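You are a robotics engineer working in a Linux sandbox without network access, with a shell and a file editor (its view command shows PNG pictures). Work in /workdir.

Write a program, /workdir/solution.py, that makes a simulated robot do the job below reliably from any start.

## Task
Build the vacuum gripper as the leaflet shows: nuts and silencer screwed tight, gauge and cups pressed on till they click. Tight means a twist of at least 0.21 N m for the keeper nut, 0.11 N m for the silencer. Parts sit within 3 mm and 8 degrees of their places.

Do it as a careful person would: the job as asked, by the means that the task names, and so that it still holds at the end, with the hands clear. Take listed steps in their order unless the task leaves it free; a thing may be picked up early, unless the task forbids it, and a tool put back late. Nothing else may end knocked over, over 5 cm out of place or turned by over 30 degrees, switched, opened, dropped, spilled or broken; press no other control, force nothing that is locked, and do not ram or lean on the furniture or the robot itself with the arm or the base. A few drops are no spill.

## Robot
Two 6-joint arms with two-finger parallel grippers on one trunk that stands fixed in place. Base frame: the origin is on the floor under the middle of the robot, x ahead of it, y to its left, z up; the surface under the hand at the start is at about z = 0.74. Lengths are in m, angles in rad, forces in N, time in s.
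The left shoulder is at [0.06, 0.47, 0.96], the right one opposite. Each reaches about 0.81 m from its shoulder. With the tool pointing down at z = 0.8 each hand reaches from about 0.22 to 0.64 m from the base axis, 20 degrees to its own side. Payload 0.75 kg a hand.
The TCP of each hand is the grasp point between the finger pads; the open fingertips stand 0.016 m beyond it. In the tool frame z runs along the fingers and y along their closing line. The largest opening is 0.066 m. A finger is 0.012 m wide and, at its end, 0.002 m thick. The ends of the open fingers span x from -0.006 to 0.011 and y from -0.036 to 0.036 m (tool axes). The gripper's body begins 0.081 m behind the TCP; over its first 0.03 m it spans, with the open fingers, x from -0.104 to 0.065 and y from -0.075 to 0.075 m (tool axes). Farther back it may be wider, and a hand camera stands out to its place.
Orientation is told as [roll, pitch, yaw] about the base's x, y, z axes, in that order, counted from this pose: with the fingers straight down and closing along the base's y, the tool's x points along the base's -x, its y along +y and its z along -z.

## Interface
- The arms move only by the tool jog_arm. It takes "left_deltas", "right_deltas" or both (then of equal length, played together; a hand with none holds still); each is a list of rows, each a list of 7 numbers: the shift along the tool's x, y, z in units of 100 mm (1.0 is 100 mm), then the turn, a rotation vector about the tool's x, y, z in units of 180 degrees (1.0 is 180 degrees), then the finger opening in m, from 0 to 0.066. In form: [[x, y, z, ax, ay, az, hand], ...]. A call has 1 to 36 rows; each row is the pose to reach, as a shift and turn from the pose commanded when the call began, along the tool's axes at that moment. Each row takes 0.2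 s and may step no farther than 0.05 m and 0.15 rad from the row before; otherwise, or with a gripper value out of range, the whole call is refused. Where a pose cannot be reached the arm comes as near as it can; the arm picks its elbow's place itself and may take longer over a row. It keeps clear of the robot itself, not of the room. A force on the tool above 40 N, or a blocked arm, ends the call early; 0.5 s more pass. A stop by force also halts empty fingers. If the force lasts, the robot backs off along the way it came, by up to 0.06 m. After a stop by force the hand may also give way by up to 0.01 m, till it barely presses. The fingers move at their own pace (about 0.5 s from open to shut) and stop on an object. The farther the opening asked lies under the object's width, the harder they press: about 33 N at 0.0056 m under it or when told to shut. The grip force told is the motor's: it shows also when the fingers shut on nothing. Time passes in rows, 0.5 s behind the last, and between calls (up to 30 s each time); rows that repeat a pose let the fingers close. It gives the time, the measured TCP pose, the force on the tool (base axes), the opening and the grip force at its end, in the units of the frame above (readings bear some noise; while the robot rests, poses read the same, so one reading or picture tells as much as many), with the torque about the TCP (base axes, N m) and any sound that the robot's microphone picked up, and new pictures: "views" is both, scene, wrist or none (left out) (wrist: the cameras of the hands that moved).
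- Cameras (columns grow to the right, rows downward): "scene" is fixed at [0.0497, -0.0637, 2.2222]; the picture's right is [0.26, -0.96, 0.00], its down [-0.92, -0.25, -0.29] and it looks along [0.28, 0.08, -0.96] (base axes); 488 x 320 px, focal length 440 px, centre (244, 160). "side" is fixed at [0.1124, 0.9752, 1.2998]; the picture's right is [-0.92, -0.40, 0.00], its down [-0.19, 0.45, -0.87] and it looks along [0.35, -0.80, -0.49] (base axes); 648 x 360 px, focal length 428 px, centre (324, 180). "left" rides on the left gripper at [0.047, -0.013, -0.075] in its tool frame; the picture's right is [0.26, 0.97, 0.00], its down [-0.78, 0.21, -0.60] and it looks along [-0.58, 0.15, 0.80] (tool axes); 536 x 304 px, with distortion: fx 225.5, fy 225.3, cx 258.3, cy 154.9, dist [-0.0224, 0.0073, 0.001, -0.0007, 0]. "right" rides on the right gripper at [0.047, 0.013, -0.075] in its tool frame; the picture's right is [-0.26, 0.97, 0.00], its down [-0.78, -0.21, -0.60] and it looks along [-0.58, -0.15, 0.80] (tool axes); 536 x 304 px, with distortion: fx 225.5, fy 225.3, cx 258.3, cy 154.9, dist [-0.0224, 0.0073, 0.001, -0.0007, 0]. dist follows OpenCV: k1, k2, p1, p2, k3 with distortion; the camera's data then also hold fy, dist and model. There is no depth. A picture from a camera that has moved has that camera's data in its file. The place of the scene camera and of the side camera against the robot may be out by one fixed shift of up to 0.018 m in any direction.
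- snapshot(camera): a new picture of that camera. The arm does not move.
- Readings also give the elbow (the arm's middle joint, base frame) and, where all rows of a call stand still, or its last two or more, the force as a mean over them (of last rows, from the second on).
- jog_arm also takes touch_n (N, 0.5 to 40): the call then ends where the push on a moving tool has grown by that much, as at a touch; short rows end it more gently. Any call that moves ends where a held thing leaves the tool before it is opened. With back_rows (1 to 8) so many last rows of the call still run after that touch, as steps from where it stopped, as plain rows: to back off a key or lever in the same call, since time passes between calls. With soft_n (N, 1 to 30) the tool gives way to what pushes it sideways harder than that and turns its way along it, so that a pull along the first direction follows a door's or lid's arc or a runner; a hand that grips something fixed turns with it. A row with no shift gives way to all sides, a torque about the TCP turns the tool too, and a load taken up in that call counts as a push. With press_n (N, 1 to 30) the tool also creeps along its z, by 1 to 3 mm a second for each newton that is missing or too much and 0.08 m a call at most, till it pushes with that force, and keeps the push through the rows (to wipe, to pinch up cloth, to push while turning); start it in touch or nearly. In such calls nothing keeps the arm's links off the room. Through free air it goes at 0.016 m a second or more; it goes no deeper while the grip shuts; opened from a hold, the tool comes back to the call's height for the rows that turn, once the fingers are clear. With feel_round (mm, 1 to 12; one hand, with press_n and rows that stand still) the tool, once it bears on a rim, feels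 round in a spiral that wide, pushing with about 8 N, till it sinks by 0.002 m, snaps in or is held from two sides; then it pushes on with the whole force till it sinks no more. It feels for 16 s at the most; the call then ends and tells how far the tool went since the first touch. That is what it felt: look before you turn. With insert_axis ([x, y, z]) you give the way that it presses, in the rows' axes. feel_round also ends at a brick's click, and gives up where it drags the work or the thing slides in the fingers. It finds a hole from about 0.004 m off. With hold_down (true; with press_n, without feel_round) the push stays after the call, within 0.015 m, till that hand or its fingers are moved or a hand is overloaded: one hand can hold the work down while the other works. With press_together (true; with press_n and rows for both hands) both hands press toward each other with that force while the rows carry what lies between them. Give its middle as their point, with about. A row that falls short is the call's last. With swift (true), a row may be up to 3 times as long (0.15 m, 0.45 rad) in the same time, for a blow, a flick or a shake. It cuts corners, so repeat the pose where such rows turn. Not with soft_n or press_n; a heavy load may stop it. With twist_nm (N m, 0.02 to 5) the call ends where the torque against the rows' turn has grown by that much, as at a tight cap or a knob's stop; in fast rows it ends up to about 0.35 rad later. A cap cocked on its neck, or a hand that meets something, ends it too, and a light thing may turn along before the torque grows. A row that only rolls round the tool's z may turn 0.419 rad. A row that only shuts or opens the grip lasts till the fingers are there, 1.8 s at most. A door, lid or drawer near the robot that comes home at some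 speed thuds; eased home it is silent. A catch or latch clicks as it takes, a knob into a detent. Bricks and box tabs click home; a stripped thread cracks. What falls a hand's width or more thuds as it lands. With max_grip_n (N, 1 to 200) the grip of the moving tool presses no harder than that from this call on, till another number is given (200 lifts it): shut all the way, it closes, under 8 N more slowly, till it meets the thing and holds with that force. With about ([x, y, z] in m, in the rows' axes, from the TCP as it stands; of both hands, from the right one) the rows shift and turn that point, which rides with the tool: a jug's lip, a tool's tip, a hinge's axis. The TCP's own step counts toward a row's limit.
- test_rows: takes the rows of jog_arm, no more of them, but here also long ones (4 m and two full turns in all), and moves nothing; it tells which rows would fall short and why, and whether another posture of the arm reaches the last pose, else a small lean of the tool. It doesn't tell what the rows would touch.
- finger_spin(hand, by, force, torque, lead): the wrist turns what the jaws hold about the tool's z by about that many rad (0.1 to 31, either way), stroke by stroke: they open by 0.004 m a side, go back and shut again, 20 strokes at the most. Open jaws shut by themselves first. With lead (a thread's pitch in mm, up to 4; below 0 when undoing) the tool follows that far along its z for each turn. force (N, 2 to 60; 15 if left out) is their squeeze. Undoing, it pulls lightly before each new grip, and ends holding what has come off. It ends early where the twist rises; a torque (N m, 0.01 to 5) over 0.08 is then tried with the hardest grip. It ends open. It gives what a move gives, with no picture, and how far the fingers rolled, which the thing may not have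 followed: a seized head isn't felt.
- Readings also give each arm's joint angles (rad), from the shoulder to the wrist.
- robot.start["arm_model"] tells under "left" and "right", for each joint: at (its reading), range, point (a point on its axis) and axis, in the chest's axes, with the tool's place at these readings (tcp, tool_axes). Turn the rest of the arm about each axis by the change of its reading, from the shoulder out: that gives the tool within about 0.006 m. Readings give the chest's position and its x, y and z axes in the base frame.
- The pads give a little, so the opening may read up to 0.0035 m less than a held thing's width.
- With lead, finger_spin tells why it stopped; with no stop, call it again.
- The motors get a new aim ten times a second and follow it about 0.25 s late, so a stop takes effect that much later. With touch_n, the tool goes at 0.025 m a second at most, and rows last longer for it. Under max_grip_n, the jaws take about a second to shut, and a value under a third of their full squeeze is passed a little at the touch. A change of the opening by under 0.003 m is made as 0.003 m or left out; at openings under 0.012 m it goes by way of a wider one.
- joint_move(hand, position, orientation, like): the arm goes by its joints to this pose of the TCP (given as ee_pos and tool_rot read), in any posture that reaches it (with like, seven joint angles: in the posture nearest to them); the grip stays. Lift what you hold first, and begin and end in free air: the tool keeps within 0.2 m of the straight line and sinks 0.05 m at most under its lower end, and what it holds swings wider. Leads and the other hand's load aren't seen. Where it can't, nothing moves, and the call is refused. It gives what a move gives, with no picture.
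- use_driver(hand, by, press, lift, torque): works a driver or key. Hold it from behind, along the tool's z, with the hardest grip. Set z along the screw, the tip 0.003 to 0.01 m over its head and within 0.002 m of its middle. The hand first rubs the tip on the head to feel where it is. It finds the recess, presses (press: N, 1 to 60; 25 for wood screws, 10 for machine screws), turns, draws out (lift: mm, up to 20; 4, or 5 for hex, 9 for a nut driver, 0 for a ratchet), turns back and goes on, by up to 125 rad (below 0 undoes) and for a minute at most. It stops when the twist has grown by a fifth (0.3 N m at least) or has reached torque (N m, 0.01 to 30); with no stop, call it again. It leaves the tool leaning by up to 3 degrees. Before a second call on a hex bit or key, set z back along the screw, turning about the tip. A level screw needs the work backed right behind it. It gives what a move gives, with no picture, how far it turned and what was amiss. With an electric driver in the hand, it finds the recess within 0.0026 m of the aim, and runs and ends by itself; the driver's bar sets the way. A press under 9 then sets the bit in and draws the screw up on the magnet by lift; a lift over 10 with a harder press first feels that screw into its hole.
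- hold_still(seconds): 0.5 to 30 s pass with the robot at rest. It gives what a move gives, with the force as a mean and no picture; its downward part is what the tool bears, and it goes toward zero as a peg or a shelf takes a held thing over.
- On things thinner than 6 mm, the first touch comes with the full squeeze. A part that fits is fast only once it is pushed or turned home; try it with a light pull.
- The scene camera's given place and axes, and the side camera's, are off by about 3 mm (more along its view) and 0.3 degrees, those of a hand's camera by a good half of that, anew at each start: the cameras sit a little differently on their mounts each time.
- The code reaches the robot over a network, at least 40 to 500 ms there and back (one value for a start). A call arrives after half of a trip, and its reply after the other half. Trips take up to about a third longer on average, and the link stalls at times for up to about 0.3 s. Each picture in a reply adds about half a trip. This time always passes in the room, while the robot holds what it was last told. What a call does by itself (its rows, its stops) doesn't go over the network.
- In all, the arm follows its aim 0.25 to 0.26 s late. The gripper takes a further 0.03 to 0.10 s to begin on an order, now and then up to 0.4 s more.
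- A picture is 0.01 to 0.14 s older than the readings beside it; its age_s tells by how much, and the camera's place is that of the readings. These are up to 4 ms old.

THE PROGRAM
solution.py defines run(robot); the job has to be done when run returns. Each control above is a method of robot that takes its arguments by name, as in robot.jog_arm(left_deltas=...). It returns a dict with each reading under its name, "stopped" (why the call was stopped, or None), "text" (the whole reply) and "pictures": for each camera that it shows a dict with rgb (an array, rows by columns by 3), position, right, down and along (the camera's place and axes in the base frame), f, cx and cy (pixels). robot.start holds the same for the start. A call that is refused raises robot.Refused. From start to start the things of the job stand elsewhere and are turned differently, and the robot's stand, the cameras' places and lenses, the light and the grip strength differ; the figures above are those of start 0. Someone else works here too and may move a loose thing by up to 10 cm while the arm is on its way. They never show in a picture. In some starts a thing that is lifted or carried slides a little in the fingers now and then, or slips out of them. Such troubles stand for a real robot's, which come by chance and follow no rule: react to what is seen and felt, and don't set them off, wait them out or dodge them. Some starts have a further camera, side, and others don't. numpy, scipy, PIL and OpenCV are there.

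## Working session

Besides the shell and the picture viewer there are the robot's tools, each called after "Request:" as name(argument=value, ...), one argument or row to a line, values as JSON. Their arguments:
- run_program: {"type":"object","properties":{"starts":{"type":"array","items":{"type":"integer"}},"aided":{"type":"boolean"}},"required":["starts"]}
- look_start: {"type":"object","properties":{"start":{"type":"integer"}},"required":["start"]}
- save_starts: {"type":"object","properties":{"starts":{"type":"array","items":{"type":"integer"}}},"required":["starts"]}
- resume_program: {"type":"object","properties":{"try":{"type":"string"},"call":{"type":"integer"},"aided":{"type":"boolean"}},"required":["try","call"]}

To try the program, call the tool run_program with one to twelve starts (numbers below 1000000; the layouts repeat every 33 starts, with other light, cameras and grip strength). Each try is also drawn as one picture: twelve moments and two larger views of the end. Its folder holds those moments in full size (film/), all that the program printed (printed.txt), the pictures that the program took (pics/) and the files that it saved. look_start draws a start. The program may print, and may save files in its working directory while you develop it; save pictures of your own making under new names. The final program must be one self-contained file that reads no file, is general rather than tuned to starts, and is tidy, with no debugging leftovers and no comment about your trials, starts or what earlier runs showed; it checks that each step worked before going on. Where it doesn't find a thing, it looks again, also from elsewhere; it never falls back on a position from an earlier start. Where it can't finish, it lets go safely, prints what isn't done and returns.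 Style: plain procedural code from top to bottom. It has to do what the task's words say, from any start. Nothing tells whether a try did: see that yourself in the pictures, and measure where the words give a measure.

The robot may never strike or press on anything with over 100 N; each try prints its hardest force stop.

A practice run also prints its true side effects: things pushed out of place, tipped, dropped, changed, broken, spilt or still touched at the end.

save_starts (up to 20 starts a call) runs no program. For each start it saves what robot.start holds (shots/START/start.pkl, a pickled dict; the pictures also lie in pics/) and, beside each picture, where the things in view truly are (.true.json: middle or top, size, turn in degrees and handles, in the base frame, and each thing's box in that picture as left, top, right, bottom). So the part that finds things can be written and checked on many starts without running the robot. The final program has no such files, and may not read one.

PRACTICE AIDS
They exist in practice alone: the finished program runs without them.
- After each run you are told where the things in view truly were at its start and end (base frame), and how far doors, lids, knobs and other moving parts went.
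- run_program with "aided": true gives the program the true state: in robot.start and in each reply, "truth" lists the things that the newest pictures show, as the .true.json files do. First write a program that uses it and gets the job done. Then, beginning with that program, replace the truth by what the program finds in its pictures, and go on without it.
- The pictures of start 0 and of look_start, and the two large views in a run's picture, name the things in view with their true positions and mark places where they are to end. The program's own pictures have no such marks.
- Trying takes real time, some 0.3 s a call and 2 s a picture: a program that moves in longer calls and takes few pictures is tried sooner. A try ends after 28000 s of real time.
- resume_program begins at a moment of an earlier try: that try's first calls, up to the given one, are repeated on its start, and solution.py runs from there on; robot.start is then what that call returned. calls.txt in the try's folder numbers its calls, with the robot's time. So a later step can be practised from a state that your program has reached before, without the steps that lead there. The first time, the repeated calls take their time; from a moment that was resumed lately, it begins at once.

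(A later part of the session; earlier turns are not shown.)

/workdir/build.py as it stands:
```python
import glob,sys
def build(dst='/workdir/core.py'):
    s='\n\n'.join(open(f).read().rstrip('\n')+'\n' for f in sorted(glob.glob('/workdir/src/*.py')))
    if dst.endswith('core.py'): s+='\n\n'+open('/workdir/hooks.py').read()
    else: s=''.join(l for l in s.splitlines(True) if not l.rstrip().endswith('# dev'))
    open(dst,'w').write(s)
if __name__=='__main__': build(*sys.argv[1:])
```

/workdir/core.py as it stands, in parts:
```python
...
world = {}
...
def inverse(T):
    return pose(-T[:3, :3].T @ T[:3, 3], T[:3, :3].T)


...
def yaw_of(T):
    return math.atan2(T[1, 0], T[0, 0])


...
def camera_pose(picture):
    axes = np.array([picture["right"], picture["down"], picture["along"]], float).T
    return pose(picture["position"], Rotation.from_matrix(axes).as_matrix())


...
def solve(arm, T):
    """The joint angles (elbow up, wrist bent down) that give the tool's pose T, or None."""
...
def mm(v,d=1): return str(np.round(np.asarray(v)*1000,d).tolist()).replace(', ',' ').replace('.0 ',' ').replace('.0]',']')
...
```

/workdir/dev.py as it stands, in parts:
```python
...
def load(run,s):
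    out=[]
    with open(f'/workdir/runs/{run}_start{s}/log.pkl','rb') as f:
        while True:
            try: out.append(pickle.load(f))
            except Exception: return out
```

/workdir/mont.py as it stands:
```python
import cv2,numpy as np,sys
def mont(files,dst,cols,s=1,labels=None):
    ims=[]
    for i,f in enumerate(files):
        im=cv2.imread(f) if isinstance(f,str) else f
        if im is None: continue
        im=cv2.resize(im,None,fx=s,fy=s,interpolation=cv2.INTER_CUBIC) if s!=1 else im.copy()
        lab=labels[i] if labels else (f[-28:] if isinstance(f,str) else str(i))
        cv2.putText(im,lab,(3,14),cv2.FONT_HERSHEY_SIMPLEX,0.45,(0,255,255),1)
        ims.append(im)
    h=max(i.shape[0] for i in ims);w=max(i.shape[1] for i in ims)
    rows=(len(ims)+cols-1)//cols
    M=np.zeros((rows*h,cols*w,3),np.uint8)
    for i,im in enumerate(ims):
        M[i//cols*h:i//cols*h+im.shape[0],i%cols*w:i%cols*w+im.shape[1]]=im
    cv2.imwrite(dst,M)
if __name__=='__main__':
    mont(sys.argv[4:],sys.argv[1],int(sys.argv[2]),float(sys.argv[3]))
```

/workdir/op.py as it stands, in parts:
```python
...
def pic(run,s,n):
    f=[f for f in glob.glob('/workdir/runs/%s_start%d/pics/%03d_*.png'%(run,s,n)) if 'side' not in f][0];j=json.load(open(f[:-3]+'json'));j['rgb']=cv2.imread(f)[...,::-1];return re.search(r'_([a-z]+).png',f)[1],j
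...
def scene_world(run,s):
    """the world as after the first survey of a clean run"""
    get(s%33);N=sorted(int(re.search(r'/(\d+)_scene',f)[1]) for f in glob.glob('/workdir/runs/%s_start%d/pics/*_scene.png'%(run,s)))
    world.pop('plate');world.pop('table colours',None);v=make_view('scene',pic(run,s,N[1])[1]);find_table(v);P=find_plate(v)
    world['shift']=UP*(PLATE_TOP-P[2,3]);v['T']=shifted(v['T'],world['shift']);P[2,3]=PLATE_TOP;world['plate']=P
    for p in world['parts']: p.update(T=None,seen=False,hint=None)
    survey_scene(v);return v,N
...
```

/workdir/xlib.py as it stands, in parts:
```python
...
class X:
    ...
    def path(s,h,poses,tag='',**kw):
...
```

```bash
cd /workdir && for f in $(grep -l "NOT IN" runs/02[3-8]*/notes.txt); do python - "$f" <<'E'
import sys
L=open(sys.argv[1]).read().split('\n');k=None
for i,l in enumerate(L):
    if 'PLAN' in l: k=l
    if 'NOT IN' in l: print(sys.argv[1][5:17],i,k[:110])
E
done; python - <<'E'
import glob,re,collections
C=collections.Counter()
for f in glob.glob('/workdir/runs/02[3-8]*/notes.txt'):
    for l in open(f):
        m=re.search(r'PLAN bar (\[.*?\]) (\w+) True .* lean (\d+)',l)
        if m: C[m[1],m[2],m[3]]+=1
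for k,v in sorted(C.items()): print(k,v)
E
```

```text
023_start130 606  710/1168 #516 PLAN bar [-40 0] right True 2.2 lean 15 from [241 -192 739] to [396 50 790]
025_start132 437  516/769 #379 PLAN stem [-40 70] left True 0.27 lean 0 from [395 407 740] to [449 163 788]
025_start150 414  476/677 #344 PLAN stem [40 70] left True 0.82 lean 25 from [599 494 740] to [573 81 787]
025_start158 538  614/928 #449 PLAN bar [40 0] left True 3.57 lean 40 from [269 -207 742] to [527 57 791]
026_start171 486  559/975 #410 PLAN stem [-40 70] left True 0.44 lean 5 from [348 383 740] to [446 73 786]
026_start172 592  684/1207 #525 PLAN bar [-40 0] right True 2.91 lean 35 from [337 -339 740] to [493 52 791]
026_start174 414  461/832 #361 PLAN stem [-40 -70] left True 0.55 lean 0 from [381 289 740] to [446 136 787]
026_start177 544  719/1232 #487 PLAN bar [40 0] right True 1.45 lean 15 from [368 -306 740] to [425 0 792]
027_start178 516  553/835 #422 PLAN stem [40 -70] left True 0.88 lean 25 from [392 400 740] to [469 -12 786]
027_start181 640  796/1315 #544 PLAN nut [40 0] left True 0.62 lean 10 from [280 42 740] to [523 102 801]
027_start186 545  683/1125 #486 PLAN nut [40 0] left True 0.67 lean 5 from [320 32 740] to [476 50 800]
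027_start187 487  554/872 #429 PLAN bar [40 0] right True 1.41 lean 15 from [339 -451 740] to [473 -50 790]
027_start187 572  667/1187 #522 PLAN nut [40 0] right True 0.57 lean 5 from [457 -549 740] to [472 -51 799]
027_start199 562  692/1112 #506 PLAN nut [40 0] left True 0.5 lean 0 from [321 -2 738] to [525 152 799]
027_start202 586  716/1142 #535 PLAN nut [40 0] right True 1.54 lean 30 from [579 -308 740] to [519 1 800]
027_start207 803 1330/2902 #751 PLAN silencer [0 -118] left True 0.5 lean 0 from [285 411 740] to [487 88 787]
027_start207 896 1535/3264 #853 PLAN silencer [0 -118] left True 0.39 lean 10 from [481 89 799] to [487 88 787]
027_start207 915 1535/3264 #853 PLAN silencer [0 -118] left True 0.39 lean 10 from [481 89 799] to [487 88 787]
027_start207 944 1535/3264 #853 PLAN silencer [0 -118] left True 0.39 lean 10 from [481 89 799] to [487 88 787]
027_start207 979 1667/3649 #940 PLAN silencer [0 -118] left True 0.33 lean 0 from [318 100 738] to [488 88 786]
027_start207 1007 1667/3649 #940 PLAN silencer [0 -118] left True 0.33 lean 0 from [318 100 738] to [488 88 786]
028_start214 848 1391/3482 #782 PLAN silencer [0 -118] left True 1.72 lean 30 from [729 369 740] to [484 -16 787]
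('[-40 0]', 'left', '0') 1
('[-40 0]', 'left', '20') 1
('[-40 0]', 'left', '30') 2
('[-40 0]', 'left', '40') 2
('[-40 0]', 'left', '5') 12
('[-40 0]', 'right', '0') 2
('[-40 0]', 'right', '10') 2
('[-40 0]', 'right', '15') 2
('[-40 0]', 'right', '20') 13
('[-40 0]', 'right', '25') 5
('[-40 0]', 'right', '30') 4
('[-40 0]', 'right', '35') 3
('[-40 0]', 'right', '40') 5
('[-40 0]', 'right', '5') 2
('[40 0]', 'left', '15') 3
('[40 0]', 'left', '20') 5
('[40 0]', 'left', '25') 12
('[40 0]', 'left', '30') 4
('[40 0]', 'left', '35') 2
('[40 0]', 'left', '40') 3
('[40 0]', 'left', '5') 1
('[40 0]', 'right', '15') 2
('[40 0]', 'right', '20') 2
('[40 0]', 'right', '25') 2
('[40 0]', 'right', '30') 13
('[40 0]', 'right', '35') 2
```

```bash
cd /workdir && cat > /tmp/t7.py <<'E'
import sys;sys.path.insert(0,'/workdir')
from op import *
import core
run,s='033',507
v,N=scene_world(run,s)
print(mm(world['plate'][:3,3]),yaw_of(world['plate']))
arm=world['arms'][1]
for n in (702,722,725,727,729,731,733,743,745,747,749,751,753,755,757,770,773,775,777):
    name,j=pic(run,s,n);T=camera_pose(j)@inverse(arm['given mount']);q=solve(arm,T)
    print(n,mm(T[:3,3]),'lean %.1f'%math.degrees(math.acos(-T[2,2])),'yaw %.1f'%math.degrees(math.atan2(T[1,1],T[0,1])),np.round(q,3))
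E
python /tmp/t7.py; grep -n "def show" -A22 dev*.py build.py 2>/dev/null | head -50; ls *.py
```

```text
[384 6.6 787] -0.002723093311182197
702 [422.1 2.2 837.2] lean 11.3 yaw -177.1 [ 0.884  0.881  0.931  0.106  1.159 -0.776]
722 [259 -253.2 785] lean 3.0 yaw -149.1 [ 0.805  0.264  2.289  0.058  0.63  -1.351]
725 [347.3 3.3 874.8] lean 4.0 yaw -177.4 [ 1.042  0.76   1.02  -0.048  1.31  -0.563]
727 [347.1 3.6 848.3] lean 4.0 yaw -177.4 [ 1.042  0.787  1.06  -0.047  1.241 -0.56 ]
729 [347.3 3.7 844.2] lean 4.0 yaw -177.5 [ 1.042  0.793  1.064 -0.047  1.231 -0.56 ]
731 [345.7 3 843.7] lean 3.7 yaw -177.4 [ 1.044  0.792  1.066 -0.047  1.236 -0.558]
733 [346.1 3.8 843.7] lean 3.6 yaw -177.5 [ 1.044  0.799  1.054 -0.047  1.246 -0.557]
743 [348.1 4.2 876.3] lean 4.4 yaw -178.1 [ 1.042  0.758  1.019 -0.05   1.306 -0.55 ]
745 [342.5 4.3 862.9] lean 12.4 yaw -176.8 [ 1.005  0.656  1.266  0.092  1.019 -0.667]
747 [343.6 0.7 848.8] lean 13.9 yaw -176.9 [ 0.999  0.651  1.331  0.102  0.933 -0.686]
749 [344 2.2 854.5] lean 7.5 yaw -177.3 [ 1.024  0.711  1.184  0.016  1.117 -0.604]
751 [345.8 5.1 852.5] lean 7.6 yaw -177.3 [ 1.024  0.725  1.167  0.016  1.118 -0.604]
753 [343.3 4 842.7] lean 7.9 yaw -177.3 [ 1.027  0.726  1.2    0.016  1.08  -0.601]
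755 [343.6 2.4 841.3] lean 7.5 yaw -177.3 [ 1.025  0.728  1.201  0.016  1.083 -0.602]
757 [344.7 4 842.7] lean 7.5 yaw -177.3 [ 1.025  0.734  1.185  0.016  1.094 -0.603]
770 [348.6 4.7 875.9] lean 8.3 yaw -177.3 [ 1.02   0.693  1.145  0.014  1.159 -0.607]
773 [344.2 5 867.7] lean 5.8 yaw -177.9 [ 1.067  0.837  0.902 -0.099  1.429 -0.524]
775 [347.3 7.8 848.5] lean 5.7 yaw -177.7 [ 1.064  0.866  0.913 -0.1    1.381 -0.524]
777 [346.5 6.2 843.7] lean 5.8 yaw -177.7 [ 1.064  0.866  0.929 -0.1    1.369 -0.523]
blk.py
build.py
bundle.py
cal1.py
cal2.py
cal3.py
cal4.py
cal5.py
cal6.py
cal7.py
col1.py
col2.py
core.py
dev.py
dev1.py
ds.py
ed.py
ev.py
exp.py
fake.py
final_a.py
final_b.py
final_c.py
geo.py
hooks.py
kin.py
lg.py
mc.py
mc2.py
mont.py
obs.py
op.py
peek.py
pl.py
plot.py
q.py
rc.py
rep.py
sh.py
sol_dev.py
solution.py
sv.py
topple.py
up.py
vis.py
worlds.py
xlib.py
```

```bash
cd /workdir && for a in "023_start130 606" "025_start158 538" "026_start172 592" "026_start177 544" "027_start187 487"; do set -- $a; echo "== $1"; sed -n "$(($2-20)),$(($2+6))p" runs/$1/notes.txt | grep -v "approach\|  part" | cut -c1-170; done; cat dev.py | head -70
```

```text
== 023_start130
 710/1168 #516 scene nut 0.86 [606 -374 740] 1.0
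 710/1168 #516 scene gauge 0.95 [573 514 740] 1.0
 710/1168 #516 scene silencer 0.99 [268 141 740] 1.0
 710/1168 #516 PLAN bar [-40 0] right True 2.2 lean 15 from [241 -192 739] to [396 50 790]
 726/1188 #523 closed 35.5
 728/1192 #525   held m0.69 n128 s8 | m0.74 n138 s10 |  [0.3 -2.2 -0.1][1 -2 1]
 732/1200 #527   held m0.70 n130 s0 | m0.73 n142 s3 |  [-0.1 0.1 0.1][0 1 0]
 732/1200 #527 offer m0.74 n132 s2 miss [-2.9 -2.4 -69.6] turn [-3 4 4] TRUE [399 54] foot 859.0 tilt 0 yaw -90.0
 735/1206 #529   held m0.78 n147 s3 | m0.78 n148 s3 |  [0.1 -0.7 0][-2 -2 -6]
 735/1206 #529 offer m0.76 n150 s5 miss [0.5 3 -36.3] turn [4 -1 1] TRUE [394 48] foot 825.0 tilt 0 yaw -90.0
 737/1211 #531   held m0.75 n144 s1 | m0.75 n144 s1 |  [-0.1 -0.5 -0.1][-1 -0 -1]
 737/1211 #531 offer m0.79 n150 s7 miss [-0.3 0.2 -43.2] turn [2 -0 -5] TRUE [395 51] foot 833.0 tilt 0 yaw -89.0
 740/1219 #532 entered 31.0 34.9 F [-1.0, -4.0, 8.0] M [-0.23, 0.1, 0.0] op 35.5 
 742/1244 #533 entered 2.0 34.3 F [-6.0, -10.0, 29.0] M [-0.41, 0.51, 0.19] op 35.5 
 743/1255 #534 press 3.0 h 32.4 d [-1.2 -2 0][1 1 -2] F [0.0, 1.0, -3.0] M [0.31, -0.16, -0.07] op 35.5 
 744/1261 #535 NOT IN
 747/1266 #538   held m0.71 n134 s2 | m0.74 n143 s2 |  [0.3 -0.4 -0.2][0 6 2]
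 747/1267 #538 offer m0.73 n142 s4 miss [-0.8 -0.7 -67.4] turn [3 6 6] TRUE [396 51] foot 856.0 tilt 2 yaw -90.0
 750/1272 #540   held m0.70 n132 s1 | m0.74 n141 s1 |  [0.2 0.2 -0.4][0 4 2]
 750/1273 #540 offer m0.77 n143 s1 miss [-0.3 0.1 -44.2] turn [8 8 8] TRUE [396 51] foot 833.0 tilt 2 yaw -90.0
 752/1277 #542   held m0.75 n141 s0 | m0.76 n147 s1 |  [0.1 -0.1 -0.1][-0 1 1]
== 025_start158
 656/985 #475   held m0.71 n140 s0 | m0.71 n142 s0 |  [-0 -0.1 0.1][-0 -0 0]
 656/986 #475 offer m0.73 n87 s2 miss [-0.1 0.1 -38.5] turn [-0 -7 -9] TRUE [526 49] foot 828.0 tilt 0 yaw -90.0
 659/991 #476 entered 29.0 36.9 F [-13.0, 7.0, 3.0] M [0.2, -0.04, 0.14] op 35.2 
 660/996 #477 press 3.0 h 31.1 d [-3 2.3 0][6 5 2] F [11.0, -7.0, -5.0] M [0.05, -0.02, -0.02] op 35.2 
 661/1001 #478 press 2.0 h 30.8 d [-2.1 0.6 0][5 1 0] F [-8.0, 4.0, 1.0] M [0.16, 0.13, -0.18] op 35.2 
 662/1005 #479 press 4.4 h 26.2 d [-1.8 0.4 0][7 2 -4] F [-9.0, 4.0, 1.0] M [0.05, -0.12, -0.04] op 35.2 
 662/1009 #480 press 3.4 h 23.1 d [-0.4 -0.7 0][7 3 -6] F [-12.0, 6.0, 0.0] M [-0.02, -0.17, 0.14] op 35.2 
 663/1014 #481 press 2.8 h 22.2 d [1.2 -0.4 0][4 0 -4] F [-6.0, 3.0, 3.0] M [0.17, 0.18, -0.18] op 35.2 
 664/1018 #482 press 4.4 h 16.5 d [-0.2 0.7 0][8 5 -3] F [3.0, -2.0, 1.0] M [0.1, 0.17, -0.16] op 35.2 
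 665/1022 #483 press 3.4 h 13.0 d [0.8 0.1 0][4 2 1] F [-8.0, 4.0, 2.0] M [0.13, 0.14, -0.19] op 35.2 
 666/1026 #484 press 2.4 h 10.4 d [0.8 0.2 0][6 3 1] F [-10.0, 6.0, 1.0] M [0.09, 0.15, -0.19] op 35.2 
 666/1030 #485 press 2.2 h 9.6 d [0.7 -0.1 0][4 1 -3] F [-7.0, 6.0, 3.0] M [0.16, 0.15, -0.21] op 35.2 
 667/1034 #486 press 3.9 h 4.4 d [-0.5 -0.2 0][9 5 -1] F [3.0, 0.0, 2.0] M [0.13, 0.09, -0.18] op 35.2 
 668/1039 #487 press 2.9 h 2.3 d [0.2 -0.8 0][4 3 3] F [-8.0, 6.0, 2.0] M [0.03, 0.2, -0.19] op 35.2 
 669/1044 #488 press 3.3 h 1.1 d [0.1 -0.7 0][5 -3 -6] F [-6.0, 4.0, 5.0] M [-0.04, 0.03, -0.17] op 35.2 
 670/1050 #489 press 4.6 h 1.3 d [1.1 -0.2 -0][-6 -4 -3] F [5.0, 1.0, 11.0] M [0.33, 0.17, -0.35] op 35.2 
 671/1056 #490 press 7.5 h 1.5 d [1.1 -0.4 -0][-7 -3 -2] F [-2.0, 4.0, 10.0] M [0.01, -0.28, 0.1] op 35.4 
 672/1062 #491 press 8.0 h 0.6 d [-0.4 -0.1 -0][-1 1 -1] F [11.0, -7.0, 0.0] M [-0.24, -0.04, 0.01] op 35.4 
 673/1070 #492 press 8.0 h 0.1 d [-0.3 0 -0][-1 -1 -1] F [-8.0, 5.0, 10.0] M [-0.24, -0.07, 0.02] op 35.4 
 674/1078 #493 press 8.0 h 0.7 d [0.2 -0.2 -0][-1 -2 0] F [-9.0, 4.0, 9.0] M [-0.25, -0.19, 0.11] op 35.4 
 675/1086 #494 press 8.0 h 0.7 d [0.2 -0.2 -0][-1 -2 0] F [-4.0, 3.0, 8.0] M [-0.12, -0.02, 0.03] op 35.4 
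 676/1092 #495 NOT IN
 679/1105 #498   held m0.72 n144 s0 | m0.72 n146 s0 |  [-0.1 0 0.2][-0 2 -0]
 679/1105 #498 offer m0.77 n133 s0 miss [0.1 1.1 -71.2] turn [5 13 -3] TRUE [525 48] foot 860.0 tilt 1 yaw -90.0
 681/1109 #500   held m0.71 n143 s0 | m0.72 n145 s0 |  [-0.1 0 0.2][-1 -1 0]
 681/1109 #500 offer m0.76 n90 s1 miss [0.7 0.3 -63.5] turn [3 -6 0] TRUE [524 48] foot 853.0 tilt 0 yaw -90.0
 684/1113 #502   held m0.71 n144 s0 | m0.71 n144 s0 |  [-0 0 -0][-0 0 1]
== 026_start172
 720/1250 #544   held m0.76 n150 s1 | m0.76 n151 s0 |  [0.3 -0.2 0.5][-0 1 1]
 720/1251 #544 offer m0.75 n98 s1 miss [1.7 0.4 -36.9] turn [5 -9 -8] TRUE [493 49] foot 826.0 tilt 1 yaw -89.0
 722/1254 #546   held m0.77 n152 s0 | m0.77 n152 s0 |  [-0.1 -0.1 -0.2][-1 -1 0]
 722/1254 #546 offer m0.76 n93 s2 miss [-0.1 -1.1 -39.7] turn [5 -12 -9] TRUE [495 50] foot 829.0 tilt 1 yaw -89.0
 724/1257 #548   held m0.76 n150 s0 | m0.77 n150 s0 |  [0.2 -0.1 0.3][-0 1 1]
 724/1258 #548 offer m0.74 n116 s1 miss [0.5 1.1 -36.4] turn [11 -20 -8] TRUE [494 48] foot 825.0 tilt 2 yaw -89.0
 727/1260 #550   held m0.78 n153 s0 | m0.78 n154 s0 |  [0.1 -0 0.1][-1 0 1]
 727/1261 #550 offer m0.73 n100 s1 miss [1.5 -0 -37.3] turn [12 -22 -5] TRUE [493 50] foot 826.0 tilt 2 yaw -90.0
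 728/1264 #552   held m0.78 n153 s0 | m0.78 n154 s0 |  [-0 0 -0][-1 -0 0]
 728/1264 #552 offer m0.78 n105 s0 miss [-1.7 -0.7 -43.4] turn [4 -15 -7] TRUE [496 50] foot 833.0 tilt 1 yaw -89.0
 730/1267 #554   held m0.78 n155 s0 | m0.78 n156 s0 |  [0 -0 -0][-1 0 1]
 730/1268 #554 offer m0.76 n110 s1 miss [-1.2 0.7 -38.5] turn [9 -21 -2] TRUE [496 49] foot 827.0 tilt 2 yaw -90.0
 732/1272 #556   held m0.77 n154 s0 | m0.77 n153 s0 |  [0 -0 -0.1][-1 -0 0]
 732/1273 #556 offer m0.76 n102 s0 miss [-0.1 -0.2 -40.7] turn [11 -23 -4] TRUE [495 50] foot 829.0 tilt 2 yaw -90.0
 735/1278 #557 entered 29.0 30.5 F [4.0, 3.0, 2.0] M [-0.17, 0.04, 0.07] op 35.4 
 737/1291 #558 entered 2.0 0.8 F [-6.0, -5.0, 1.0] M [-0.09, 0.01, -0.02] op 35.4 
 738/1295 #559 press 3.0 h 0.1 d [0.1 0.1 -0][2 -2 -3] F [-14.0, -13.0, 5.0] M [0.33, -0.14, -0.08] op 35.4 
 739/1300 #560 press 4.8 h 0.1 d [-0.1 0.7 -0][2 4 -2] F [-13.0, -12.0, 7.0] M [0.13, -0.18, -0.17] op 35.4 
 740/1304 #561 press 7.7 h 1.0 d [-0.1 0.4 -0][3 -0 0] F [14.0, 11.0, 2.0] M [0.18, -0.03, -0.01] op 35.4 
 741/1309 #562 press 8.0 h 0.6 d [-0.4 -0.2 -0][2 -3 2] F [4.0, 4.0, 10.0] M [0.24, -0.29, -0.01] op 35.4 
 742/1313 #563 press 8.0 h -0.0 d [0.1 -0.4 0][-4 0 0] F [6.0, 4.0, 10.0] M [-0.12, -0.06, 0.09] op 35.4 
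 743/1319 #564 NOT IN
 746/1330 #567   held m0.77 n154 s4 | m0.78 n156 s0 |  [0.1 0 -0.6][-2 -9 -0]
 746/1330 #567 offer m0.74 n85 s3 miss [0.4 2.3 -66.8] turn [-15 1 -1] TRUE [495 48] foot 854.0 tilt 1 yaw -90.0
 748/1332 #569   held m0.73 n144 s0 | m0.73 n143 s0 |  [-0.1 0 -0.2][-1 -3 0]
 748/1333 #569 offer m0.74 n81 s2 miss [-1 -0 -65.2] turn [-8 -1 0] TRUE [496 50] foot 853.0 tilt 1 yaw -90.0
 751/1337 #571   held m0.78 n155 s0 | m0.78 n155 s0 |  [-0.1 0 0.4][-0 0 1]
== 026_start177
 734/1248 #496 closed 35.5
 736/1251 #498   held m0.78 n110 s7 | m0.77 n110 s4 |  [0.3 0.5 0.1][-2 0 -10]
 744/1264 #500   held m0.74 n105 s1 | m0.75 n105 s0 |  [0.1 -0.1 0.2][-0 -0 -3]
 744/1264 #500 offer m0.60 n52 s1 miss [-0.2 0.5 -65.2] turn [2 1 -8] TRUE [425 1] foot 855.0 tilt 1 yaw -89.0
 747/1270 #502   held m0.79 n111 s0 | m0.80 n111 s1 |  [-0.2 0.1 -0.2][0 0 -0]
 747/1270 #502 offer m0.64 n57 s3 miss [0.8 0.2 -45.2] turn [2 5 -4] TRUE [424 2] foot 834.0 tilt 1 yaw -90.0
 750/1274 #504   held m0.77 n106 s0 | m0.81 n110 s1 |  [-0 0.1 -0.3][1 -1 -1]
 750/1274 #504 offer m0.74 n53 s0 miss [0.2 0.5 -38.7] turn [2 5 -8] TRUE [424 1] foot 828.0 tilt 1 yaw -89.0
 752/1277 #506   held m0.79 n109 s0 | m0.80 n110 s1 |  [0 0 -0.2][1 -0 -0]
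 752/1278 #506 offer m0.72 n51 s1 miss [0.5 0.3 -37.9] turn [8 -1 -11] TRUE [424 2] foot 827.0 tilt 1 yaw -89.0
 754/1281 #508   held m0.80 n110 s0 | m0.85 n115 s1 |  [0 0.1 -0.1][0 -0 -0]
 754/1281 #508 offer m0.65 n46 s1 miss [-0.1 0.2 -39.3] turn [7 0 -13] TRUE [424 2] foot 828.0 tilt 1 yaw -89.0
 756/1287 #509 entered 29.0 31.6 F [3.0, 4.0, 3.0] M [-0.34, 0.15, 0.07] op 35.5 
 759/1301 #510 entered 2.0 18.4 F [-4.0, -9.0, 23.0] M [-0.49, 0.44, 0.18] op 35.5 
 760/1307 #511 press 3.0 h 18.4 d [0.7 -0.2 0][4 -6 -5] F [-7.0, -9.0, 2.0] M [0.39, -0.16, -0.13] op 35.5 
 761/1314 #512 press 5.8 h 18.3 d [0.2 -0.8 0][3 -5 -3] F [14.0, 15.0, 4.0] M [0.11, 0.08, -0.03] op 35.5 
 762/1321 #513 press 8.0 h 18.4 d [0.3 -0.7 0][4 -6 -2] F [4.0, 1.0, 7.0] M [0.05, 0.1, -0.05] op 35.5 
 762/1328 #514 press 8.0 h 18.4 d [0.3 -0.7 0][4 -6 -2] F [-2.0, -6.0, 7.0] M [0.29, 0.01, 0.06] op 35.5 
 764/1334 #515 NOT IN
 767/1348 #518   held m0.34 n46 s1 | m0.54 n73 s9 | SLID [2 -0.3 0.7][-0 176 0]
 767/1348 #518 offer m0.57 n48 s2 miss [-1.2 2.3 -68.9] turn [171 8 1] TRUE [425 1] foot 841.0 tilt 11 yaw -91.0
 770/1354 #520   held m0.53 n73 s0 | m0.61 n83 s3 |  [-0.2 -0 0.2][0 1 1]
 770/1354 #520 offer m0.65 n57 s0 miss [0 -1 -58.8] turn [8 -10 -1] TRUE [424 3] foot 847.0 tilt 2 yaw -90.0
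 772/1359 #522   held m0.57 n78 s0 | m0.58 n81 s1 |  [-0 -0.1 0.2][-0 0 0]
== 027_start187
 566/887 #438   held m0.81 n114 s8 | m0.78 n109 s3 |  [0.2 0.1 0.1][3 -3 10]
 575/899 #441   held m0.71 n95 s10 | m0.75 n101 s3 |  [1 0.7 1.6][-1 7 -0]
 575/900 #441 offer m0.57 n48 s1 miss [0.1 -0.1 -62.6] turn [9 10 -2] TRUE [476 -48] foot 851.0 tilt 0 yaw -89.0
 577/902 #443   held m0.72 n96 s0 | m0.73 n97 s1 |  [0.1 -0.1 0.4][-0 0 1]
 577/903 #443 offer m0.58 n49 s2 miss [-0.6 0.4 -62.6] turn [3 -5 -3] TRUE [477 -48] foot 850.0 tilt 1 yaw -89.0
 579/906 #445   held m0.71 n94 s0 | m0.71 n93 s1 |  [0.1 -0 0.2][-1 1 -2]
 579/906 #445 offer m0.60 n51 s1 miss [-0.3 -0.1 -44.8] turn [-1 -3 0] TRUE [476 -48] foot 832.0 tilt 1 yaw -90.0
 580/910 #447   held m0.70 n94 s0 | m0.76 n104 s3 |  [0.1 -0.1 0.2][-1 -0 -1]
 580/910 #447 offer m0.62 n48 s0 miss [0.5 -0.1 -38.5] turn [-1 -2 -1] TRUE [476 -48] foot 826.0 tilt 1 yaw -90.0
 582/914 #449   held m0.71 n93 s0 | m0.75 n102 s3 |  [-0.1 -0.1 0.2][-0 -1 -0]
 582/914 #449 offer m0.66 n52 s1 miss [0.6 0.3 -38.9] turn [2 -10 -3] TRUE [475 -48] foot 827.0 tilt 1 yaw -90.0
 584/917 #451   held m0.72 n95 s0 | m0.76 n106 s2 |  [-0 -0.1 0.3][-0 -0 -0]
 584/917 #451 offer m0.65 n55 s0 miss [-0.9 -0.5 -39.2] turn [2 -9 -5] TRUE [477 -48] foot 827.0 tilt 1 yaw -89.0
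 586/921 #453   held m0.69 n92 s0 | m0.75 n102 s1 |  [-0 -0.1 0.2][0 -1 -0]
 586/921 #453 offer m0.63 n52 s1 miss [-0.6 0.1 -39.3] turn [2 -10 -5] TRUE [476 -48] foot 827.0 tilt 1 yaw -89.0
 588/927 #454 entered 29.0 28.6 F [2.0, 2.0, 2.0] M [-0.28, 0.19, -0.03] op 35.2 
 590/934 #455 entered 2.0 16.7 F [1.0, -1.0, 20.0] M [-0.36, 0.42, 0.06] op 35.2 
 591/937 #456 press 3.0 h 16.5 d [-0.9 0.5 0][6 -3 -7] F [-7.0, -6.0, 1.0] M [0.36, -0.21, -0.1] op 35.2 
 592/940 #457 press 5.5 h 16.1 d [-1.2 1.2 0][4 -4 -7] F [-4.0, -2.0, 6.0] M [0.03, -0.14, -0.2] op 35.2 
 592/945 #458 press 8.0 h 16.2 d [-1.2 0.8 0][6 -0 -5] F [-4.0, -3.0, 8.0] M [0.12, -0.32, -0.19] op 35.2 
 593/949 #459 press 8.0 h 16.9 d [-0.4 0.4 0][8 1 -7] F [-8.0, -4.0, 8.0] M [0.09, -0.3, -0.21] op 35.2 
 594/953 #460 NOT IN
 597/967 #463   held m0.32 n44 s2 | m0.71 n99 s9 | SLID [1.5 -0.5 -1.1][-2 172 -2]
 597/967 #463 offer m0.61 n54 s0 miss [-0.5 2.3 -62.8] turn [168 -9 -3] TRUE [476 -51] foot 837.0 tilt 10 yaw -90.0
 600/977 #465   held m0.30 n41 s0 | m0.71 n98 s1 | SLID [-2.1 -0 1.3][-2 -42 0]
 600/978 #465 offer m0.62 n53 s1 miss [0.6 -2.1 -57.3] turn [-33 -5 -0] TRUE [475 -49] foot 844.0 tilt 3 yaw -90.0
 602/982 #467   held m0.73 n102 s0 | m0.73 n102 s0 |  [-0.1 0 -0.1][-1 -1 -0]
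"""development helpers: logging robot"""
from core import *
import core,pickle,time
class Enough(BaseException): pass
class Logged:
    def __init__(s,robot,sim=1e9,real=1e9,built=99):
        s.r=robot;s.start=robot.start;s.Refused=robot.Refused;s.f=open('log.pkl','wb');s.n=0;s.tag='';s.put('start',{},robot.start);s.lim=sim,real,built;s.t0=time.time();s.last=robot.start;s.t=0
    def put(s,name,kw,r):
        st={a['name']:dict({k:np.copy(a[k]) for k in('command','way','offsets','mount')},held=a['held'] and a['held']['kind']['name'],inhand=a.get('in hand')) for a in world.get('arms',[])}
        parts=[(p['kind']['name'],p['T'],p['seen'],p['built'],p.get('fast')) for p in world.get('parts',[])]
        pickle.dump(dict(n=s.n,call=name,kw=kw,r=r,tag=s.tag,arms=st,plate=world.get('plate'),parts=parts,errors=world.get('errors'),guess=world.get('plate guess'),doubt=world.get('doubt') if name=='snapshot' else None),s.f);s.f.flush();s.n+=1
    def __getattr__(s,name):
        def call(**kw):
            if s.t>s.lim[0] or time.time()-s.t0>s.lim[1] or sum(p['built'] for p in world.get('parts',[]))>=s.lim[2]: raise Enough
            r=getattr(s.r,name)(**kw);s.put(name,kw,r);s.last=r;s.t=r.get('time_s',s.t);return r
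        return call
def dev_run(robot,**kw):
    R=Logged(robot,**kw)
    try: core.run(R)
    except Enough: print('cut')
    except Exception as e:
        import traceback;say(traceback.format_exc());print('CRASH',repr(e),traceback.extract_tb(e.__traceback__)[-1].name)
    print('built',sum(p['built'] for p in world.get('parts',[])),'sim %.0f real %.0f calls %d'%(R.t,time.time()-R.t0,R.n))
def load(run,s):
    out=[]
    with open(f'/workdir/runs/{run}_start{s}/log.pkl','rb') as f:
        while True:
            try: out.append(pickle.load(f))
            except Exception: return out
```

```bash
cd /workdir && grep -l "did not close on the gauge" runs/*/printed.txt; grep -B14 -A3 "did not close on the gauge" runs/0*/notes.txt | grep -v "  part\|scene" | cut -c1-190 | head -40; grep -h -B1 "closed 3[0-9]" runs/02[5-8]*/notes.txt | grep -A1 "approach gauge" | grep closed | awk '{print $4}' | sort -n | uniq -c | tr '\n' ' '; for s in 504 511; do ls runs/033_start$s/pics | grep png | sort -n | sed 's/.png//' | grep -B4 -A1 scene | tail -32 | tr '\n' ' '; echo; done
```

```text
runs/025_start156/printed.txt
runs/026_start170/printed.txt
runs/026_start173/printed.txt
runs/027_start179/printed.txt
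runs/027_start181/printed.txt
runs/027_start207/printed.txt
runs/028_start210/printed.txt
runs/028_start212/printed.txt
runs/028_start235/printed.txt
runs/028_start240/printed.txt
runs/029_start332/printed.txt
runs/029_start340/printed.txt
runs/030_start406/printed.txt
runs/030_start415/printed.txt
runs/030_start419/printed.txt
runs/030_start420/printed.txt
runs/030_start426/printed.txt
runs/033_start504/printed.txt
runs/033_start511/printed.txt
runs/025_start156/notes.txt-1259/3012 #743 approach gauge miss [8.8 5.1 -50.3] turn 9.0 off [9.9 1.2 -0.5]
runs/025_start156/notes.txt-1262/3016 #745 approach gauge miss [1.4 -3.3 -18.1] turn 8.0 off [11.1 -1.1 -0.4]
runs/025_start156/notes.txt-1264/3020 #747 approach gauge miss [0.2 -0.6 2.1] turn 10.0 off [11.6 -0.6 0.8]
runs/025_start156/notes.txt-1266/3023 #749 approach gauge miss [-1.2 1.3 -0.9] turn 14.0 off [11.3 -0.1 0]
runs/025_start156/notes.txt-1268/3025 #751 approach gauge miss [-1 1.2 -1] turn 13.0 off [11.5 -0.2 -0.1]
runs/025_start156/notes.txt-1270/3029 #753 approach gauge miss [0.4 -0.3 -0.2] turn 16.0 off [11.7 -0.4 -0.1]
runs/025_start156/notes.txt-1272/3032 #754 closed 32.2
runs/025_start156/notes.txt-1272/3032 #754 GONE gauge [345 171 754]
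runs/025_start156/notes.txt:1272/3032 #754 TROUBLE the fingers did not close on the gauge
--
runs/026_start170/notes.txt-1420/3810 #751 PLAN gauge [0 118] left True 0.62 lean 0 from [287 430 740] to [491 119 790]
runs/026_start170/notes.txt-1425/3816 #753 approach gauge miss [-2 1.6 -46.6] turn 3.0 off [-2.4 0.9 -0.2]
runs/026_start170/notes.txt-1428/3821 #755 approach gauge miss [2.9 1.6 -17.3] turn 6.0 off [0.1 1.8 -0.3]
runs/026_start170/notes.txt-1430/3824 #757 approach gauge miss [1.2 0.6 0.9] turn 10.0 off [0.6 1.8 1.2]
runs/026_start170/notes.txt-1432/3828 #759 approach gauge miss [-1.3 -0.7 0.7] turn 16.0 off [-0.4 1.8 1.6]
runs/026_start170/notes.txt-1434/3832 #761 approach gauge miss [0.3 0.5 -0.6] turn 11.0 off [1.7 2.4 1]
runs/026_start170/notes.txt-1437/3834 #762 closed 32.9
runs/026_start170/notes.txt-1437/3834 #762 GONE gauge [289 432 755]
runs/026_start170/notes.txt:1437/3834 #762 TROUBLE the fingers did not close on the gauge
--
runs/026_start173/notes.txt-1314/3192 #696 PLAN gauge [0 118] left True 2.39 lean 45 from [750 363 740] to [491 221 789]
runs/026_start173/notes.txt-1322/3201 #698 approach gauge miss [3.1 -3 -51.4] turn 12.0 off [6.4 -3.9 0.7]
runs/026_start173/notes.txt-1325/3208 #700 approach gauge miss [-0.4 -1.8 -14.8] turn 4.0 off [6.7 -3.6 4.8]
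runs/026_start173/notes.txt-1328/3213 #702 approach gauge miss [-0.4 -0.9 2.2] turn 4.0 off [6.4 -3.2 7.1]
runs/026_start173/notes.txt-1330/3216 #704 approach gauge miss [-0 -0.9 -0.2] turn 21.0 off [6.1 -3.9 5.6]
runs/026_start173/notes.txt-1333/3219 #705 closed 28.5
runs/026_start173/notes.txt-1333/3219 #705 GONE gauge [756 359 759]
runs/026_start173/notes.txt:1333/3219 #705 TROUBLE the fingers did not close on the gauge
runs/026_start173/notes.txt-1350/3239 #711 PLAN gauge [0 118] left True 2.46 lean 45 from [763 367 740] to [491 221 789]
runs/026_start173/notes.txt-1354/3246 #713 approach gauge miss [-4.6 -4.2 -45.2] turn 4.0 off [-5.3 -2.6 0.5]
runs/026_start173/notes.txt-1358/3250 #715 approach gauge miss [1.8 1.6 -11.9] turn 8.0 off [-4.4 -1.4 3.7]
runs/026_start173/notes.txt-1360/3255 #717 approach gauge miss [-0.9 0.8 0.9] turn 12.0 off [-4.8 -2.2 6.3]
runs/026_start173/notes.txt-1363/3259 #719 approach gauge miss [0 -0.3 -0.2] turn 30.0 off [-4.9 -2.2 4.9]
runs/026_start173/notes.txt-1365/3261 #720 closed 28.8
runs/026_start173/notes.txt-1365/3261 #720 GONE gauge [758 365 759]
runs/026_start173/notes.txt:1365/3261 #720 TROUBLE the fingers did not close on the gauge
runs/026_start173/notes.txt-1382/3283 #726 PLAN gauge [0 118] left True 2.14 lean 45 from [762 370 740] to [491 221 789]
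runs/026_start173/notes.txt-1386/3289 #728 approach gauge miss [-6.7 -0.7 -44.4] turn 3.0 off [-4.7 -3.3 0.7]
runs/026_start173/notes.txt-1390/3295 #730 approach gauge miss [2.1 -0.8 -13.9] turn 2.0 off [-3.2 -3.5 4.2]
runs/026_start173/notes.txt-1392/3299 #732 approach gauge miss [-1.1 1.4 1.6] turn 9.0 off [-3.1 -2.4 6.8]
      1 31.5       2 31.9       2 32.0       1 32.2       1 32.4       1 32.9       1 36.1       5 36.2      11 36.3       2 36.4      10 36.5       7 36.6       4 36.7       1 36.8 544_left 546_left 557_left 560_scene 562_right -- 728_left 731_left 736_left 742_left 746_scene 748_left 750_left 752_left 754_left 756_left 761_scene 763_left -- 782_left 784_left 786_left 796_left 799_scene 801_left -- 845_left 848_left 853_left 859_left 863_scene 865_left 
628_left 633_left 636_scene 638_left -- 782_left 785_left 791_left 797_left 801_scene 803_left -- 807_left 809_left 811_left 813_left 818_scene 820_left -- 833_left 835_left 837_left 848_left 851_scene 853_left -- 915_right 921_right 926_right 932_right 936_scene 938_left 
```

```bash
cd /workdir && python - <<'E'
import cv2,glob,numpy as np,json,re
from mont import mont
F=[f'runs/033_start504/pics/{n}_left.png' for n in (752,754,756,763,765,767)]+[f'runs/033_start511/pics/{n}_left.png' for n in (809,811,813,820,822,824)]
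ims=[cv2.imread(f)[20:230,130:420] for f in F]
mont(ims,'/tmp/m.png',3,1.7,[f[-25:] for f in F])
E
cat > /tmp/g.py <<'E'
import sys;sys.path.insert(0,'/workdir')
from dev import *
for run,s,n in (('026',170,762),('025',156,754),('026',173,705)):
    L=load(run,s)
    for e in L[n-4:n+4]:
        r=e['r'];t=[x for x in r.get('truth',[]) if 'gauge' in x['name']] if 'truth' in r else None
        print(run,s,e['n'],e['call'],r.get('left_opening'),r.get('left_grasp_force'),r.get('left_ee_pos'),t and {k:v for k,v in t[0].items() if k!='box'})
    del L
E
python /tmp/g.py 2>&1 | cut -c1-330
```

```text
026 170 758 snapshot None None None []
026 170 759 jog_arm 0.0571 0.1 [0.2856, 0.431, 0.7691] []
026 170 760 snapshot None None None []
026 170 761 jog_arm 0.0329 32.6 [0.2842, 0.4303, 0.7691] []
026 170 762 jog_arm 0.0468 0.0 [0.2842, 0.4308, 0.7692] []
026 170 763 jog_arm 0.0468 0.0 [0.2843, 0.4314, 0.7985] []
026 170 764 jog_arm 0.0468 0.1 [0.1385, 0.6739, 1.06] []
026 170 765 snapshot None None None []
025 156 750 snapshot None None None []
025 156 751 jog_arm 0.0573 0.0 [0.3428, 0.1839, 0.7708] []
025 156 752 snapshot None None None []
025 156 753 jog_arm 0.0322 33.4 [0.3425, 0.1842, 0.7707] []
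025 156 754 jog_arm 0.0462 0.1 [0.3428, 0.1849, 0.7706] []
025 156 755 jog_arm 0.0462 0.1 [0.3411, 0.1843, 0.7953] []
025 156 756 jog_arm 0.0462 0.0 [0.1415, 0.6631, 1.0649] []
025 156 757 snapshot None None None []
026 173 701 snapshot None None None []
026 173 702 jog_arm 0.0576 0.1 [0.7504, 0.357, 0.7738] []
026 173 703 snapshot None None None []
026 173 704 jog_arm 0.0285 33.5 [0.7507, 0.3563, 0.7753] []
026 173 705 jog_arm 0.0426 0.0 [0.7507, 0.3549, 0.7761] []
026 173 706 jog_arm 0.0426 0.1 [0.7493, 0.3556, 0.7988] []
026 173 707 jog_arm 0.0426 0.0 [0.1447, 0.6762, 1.0666] []
026 173 708 snapshot None None None []
```

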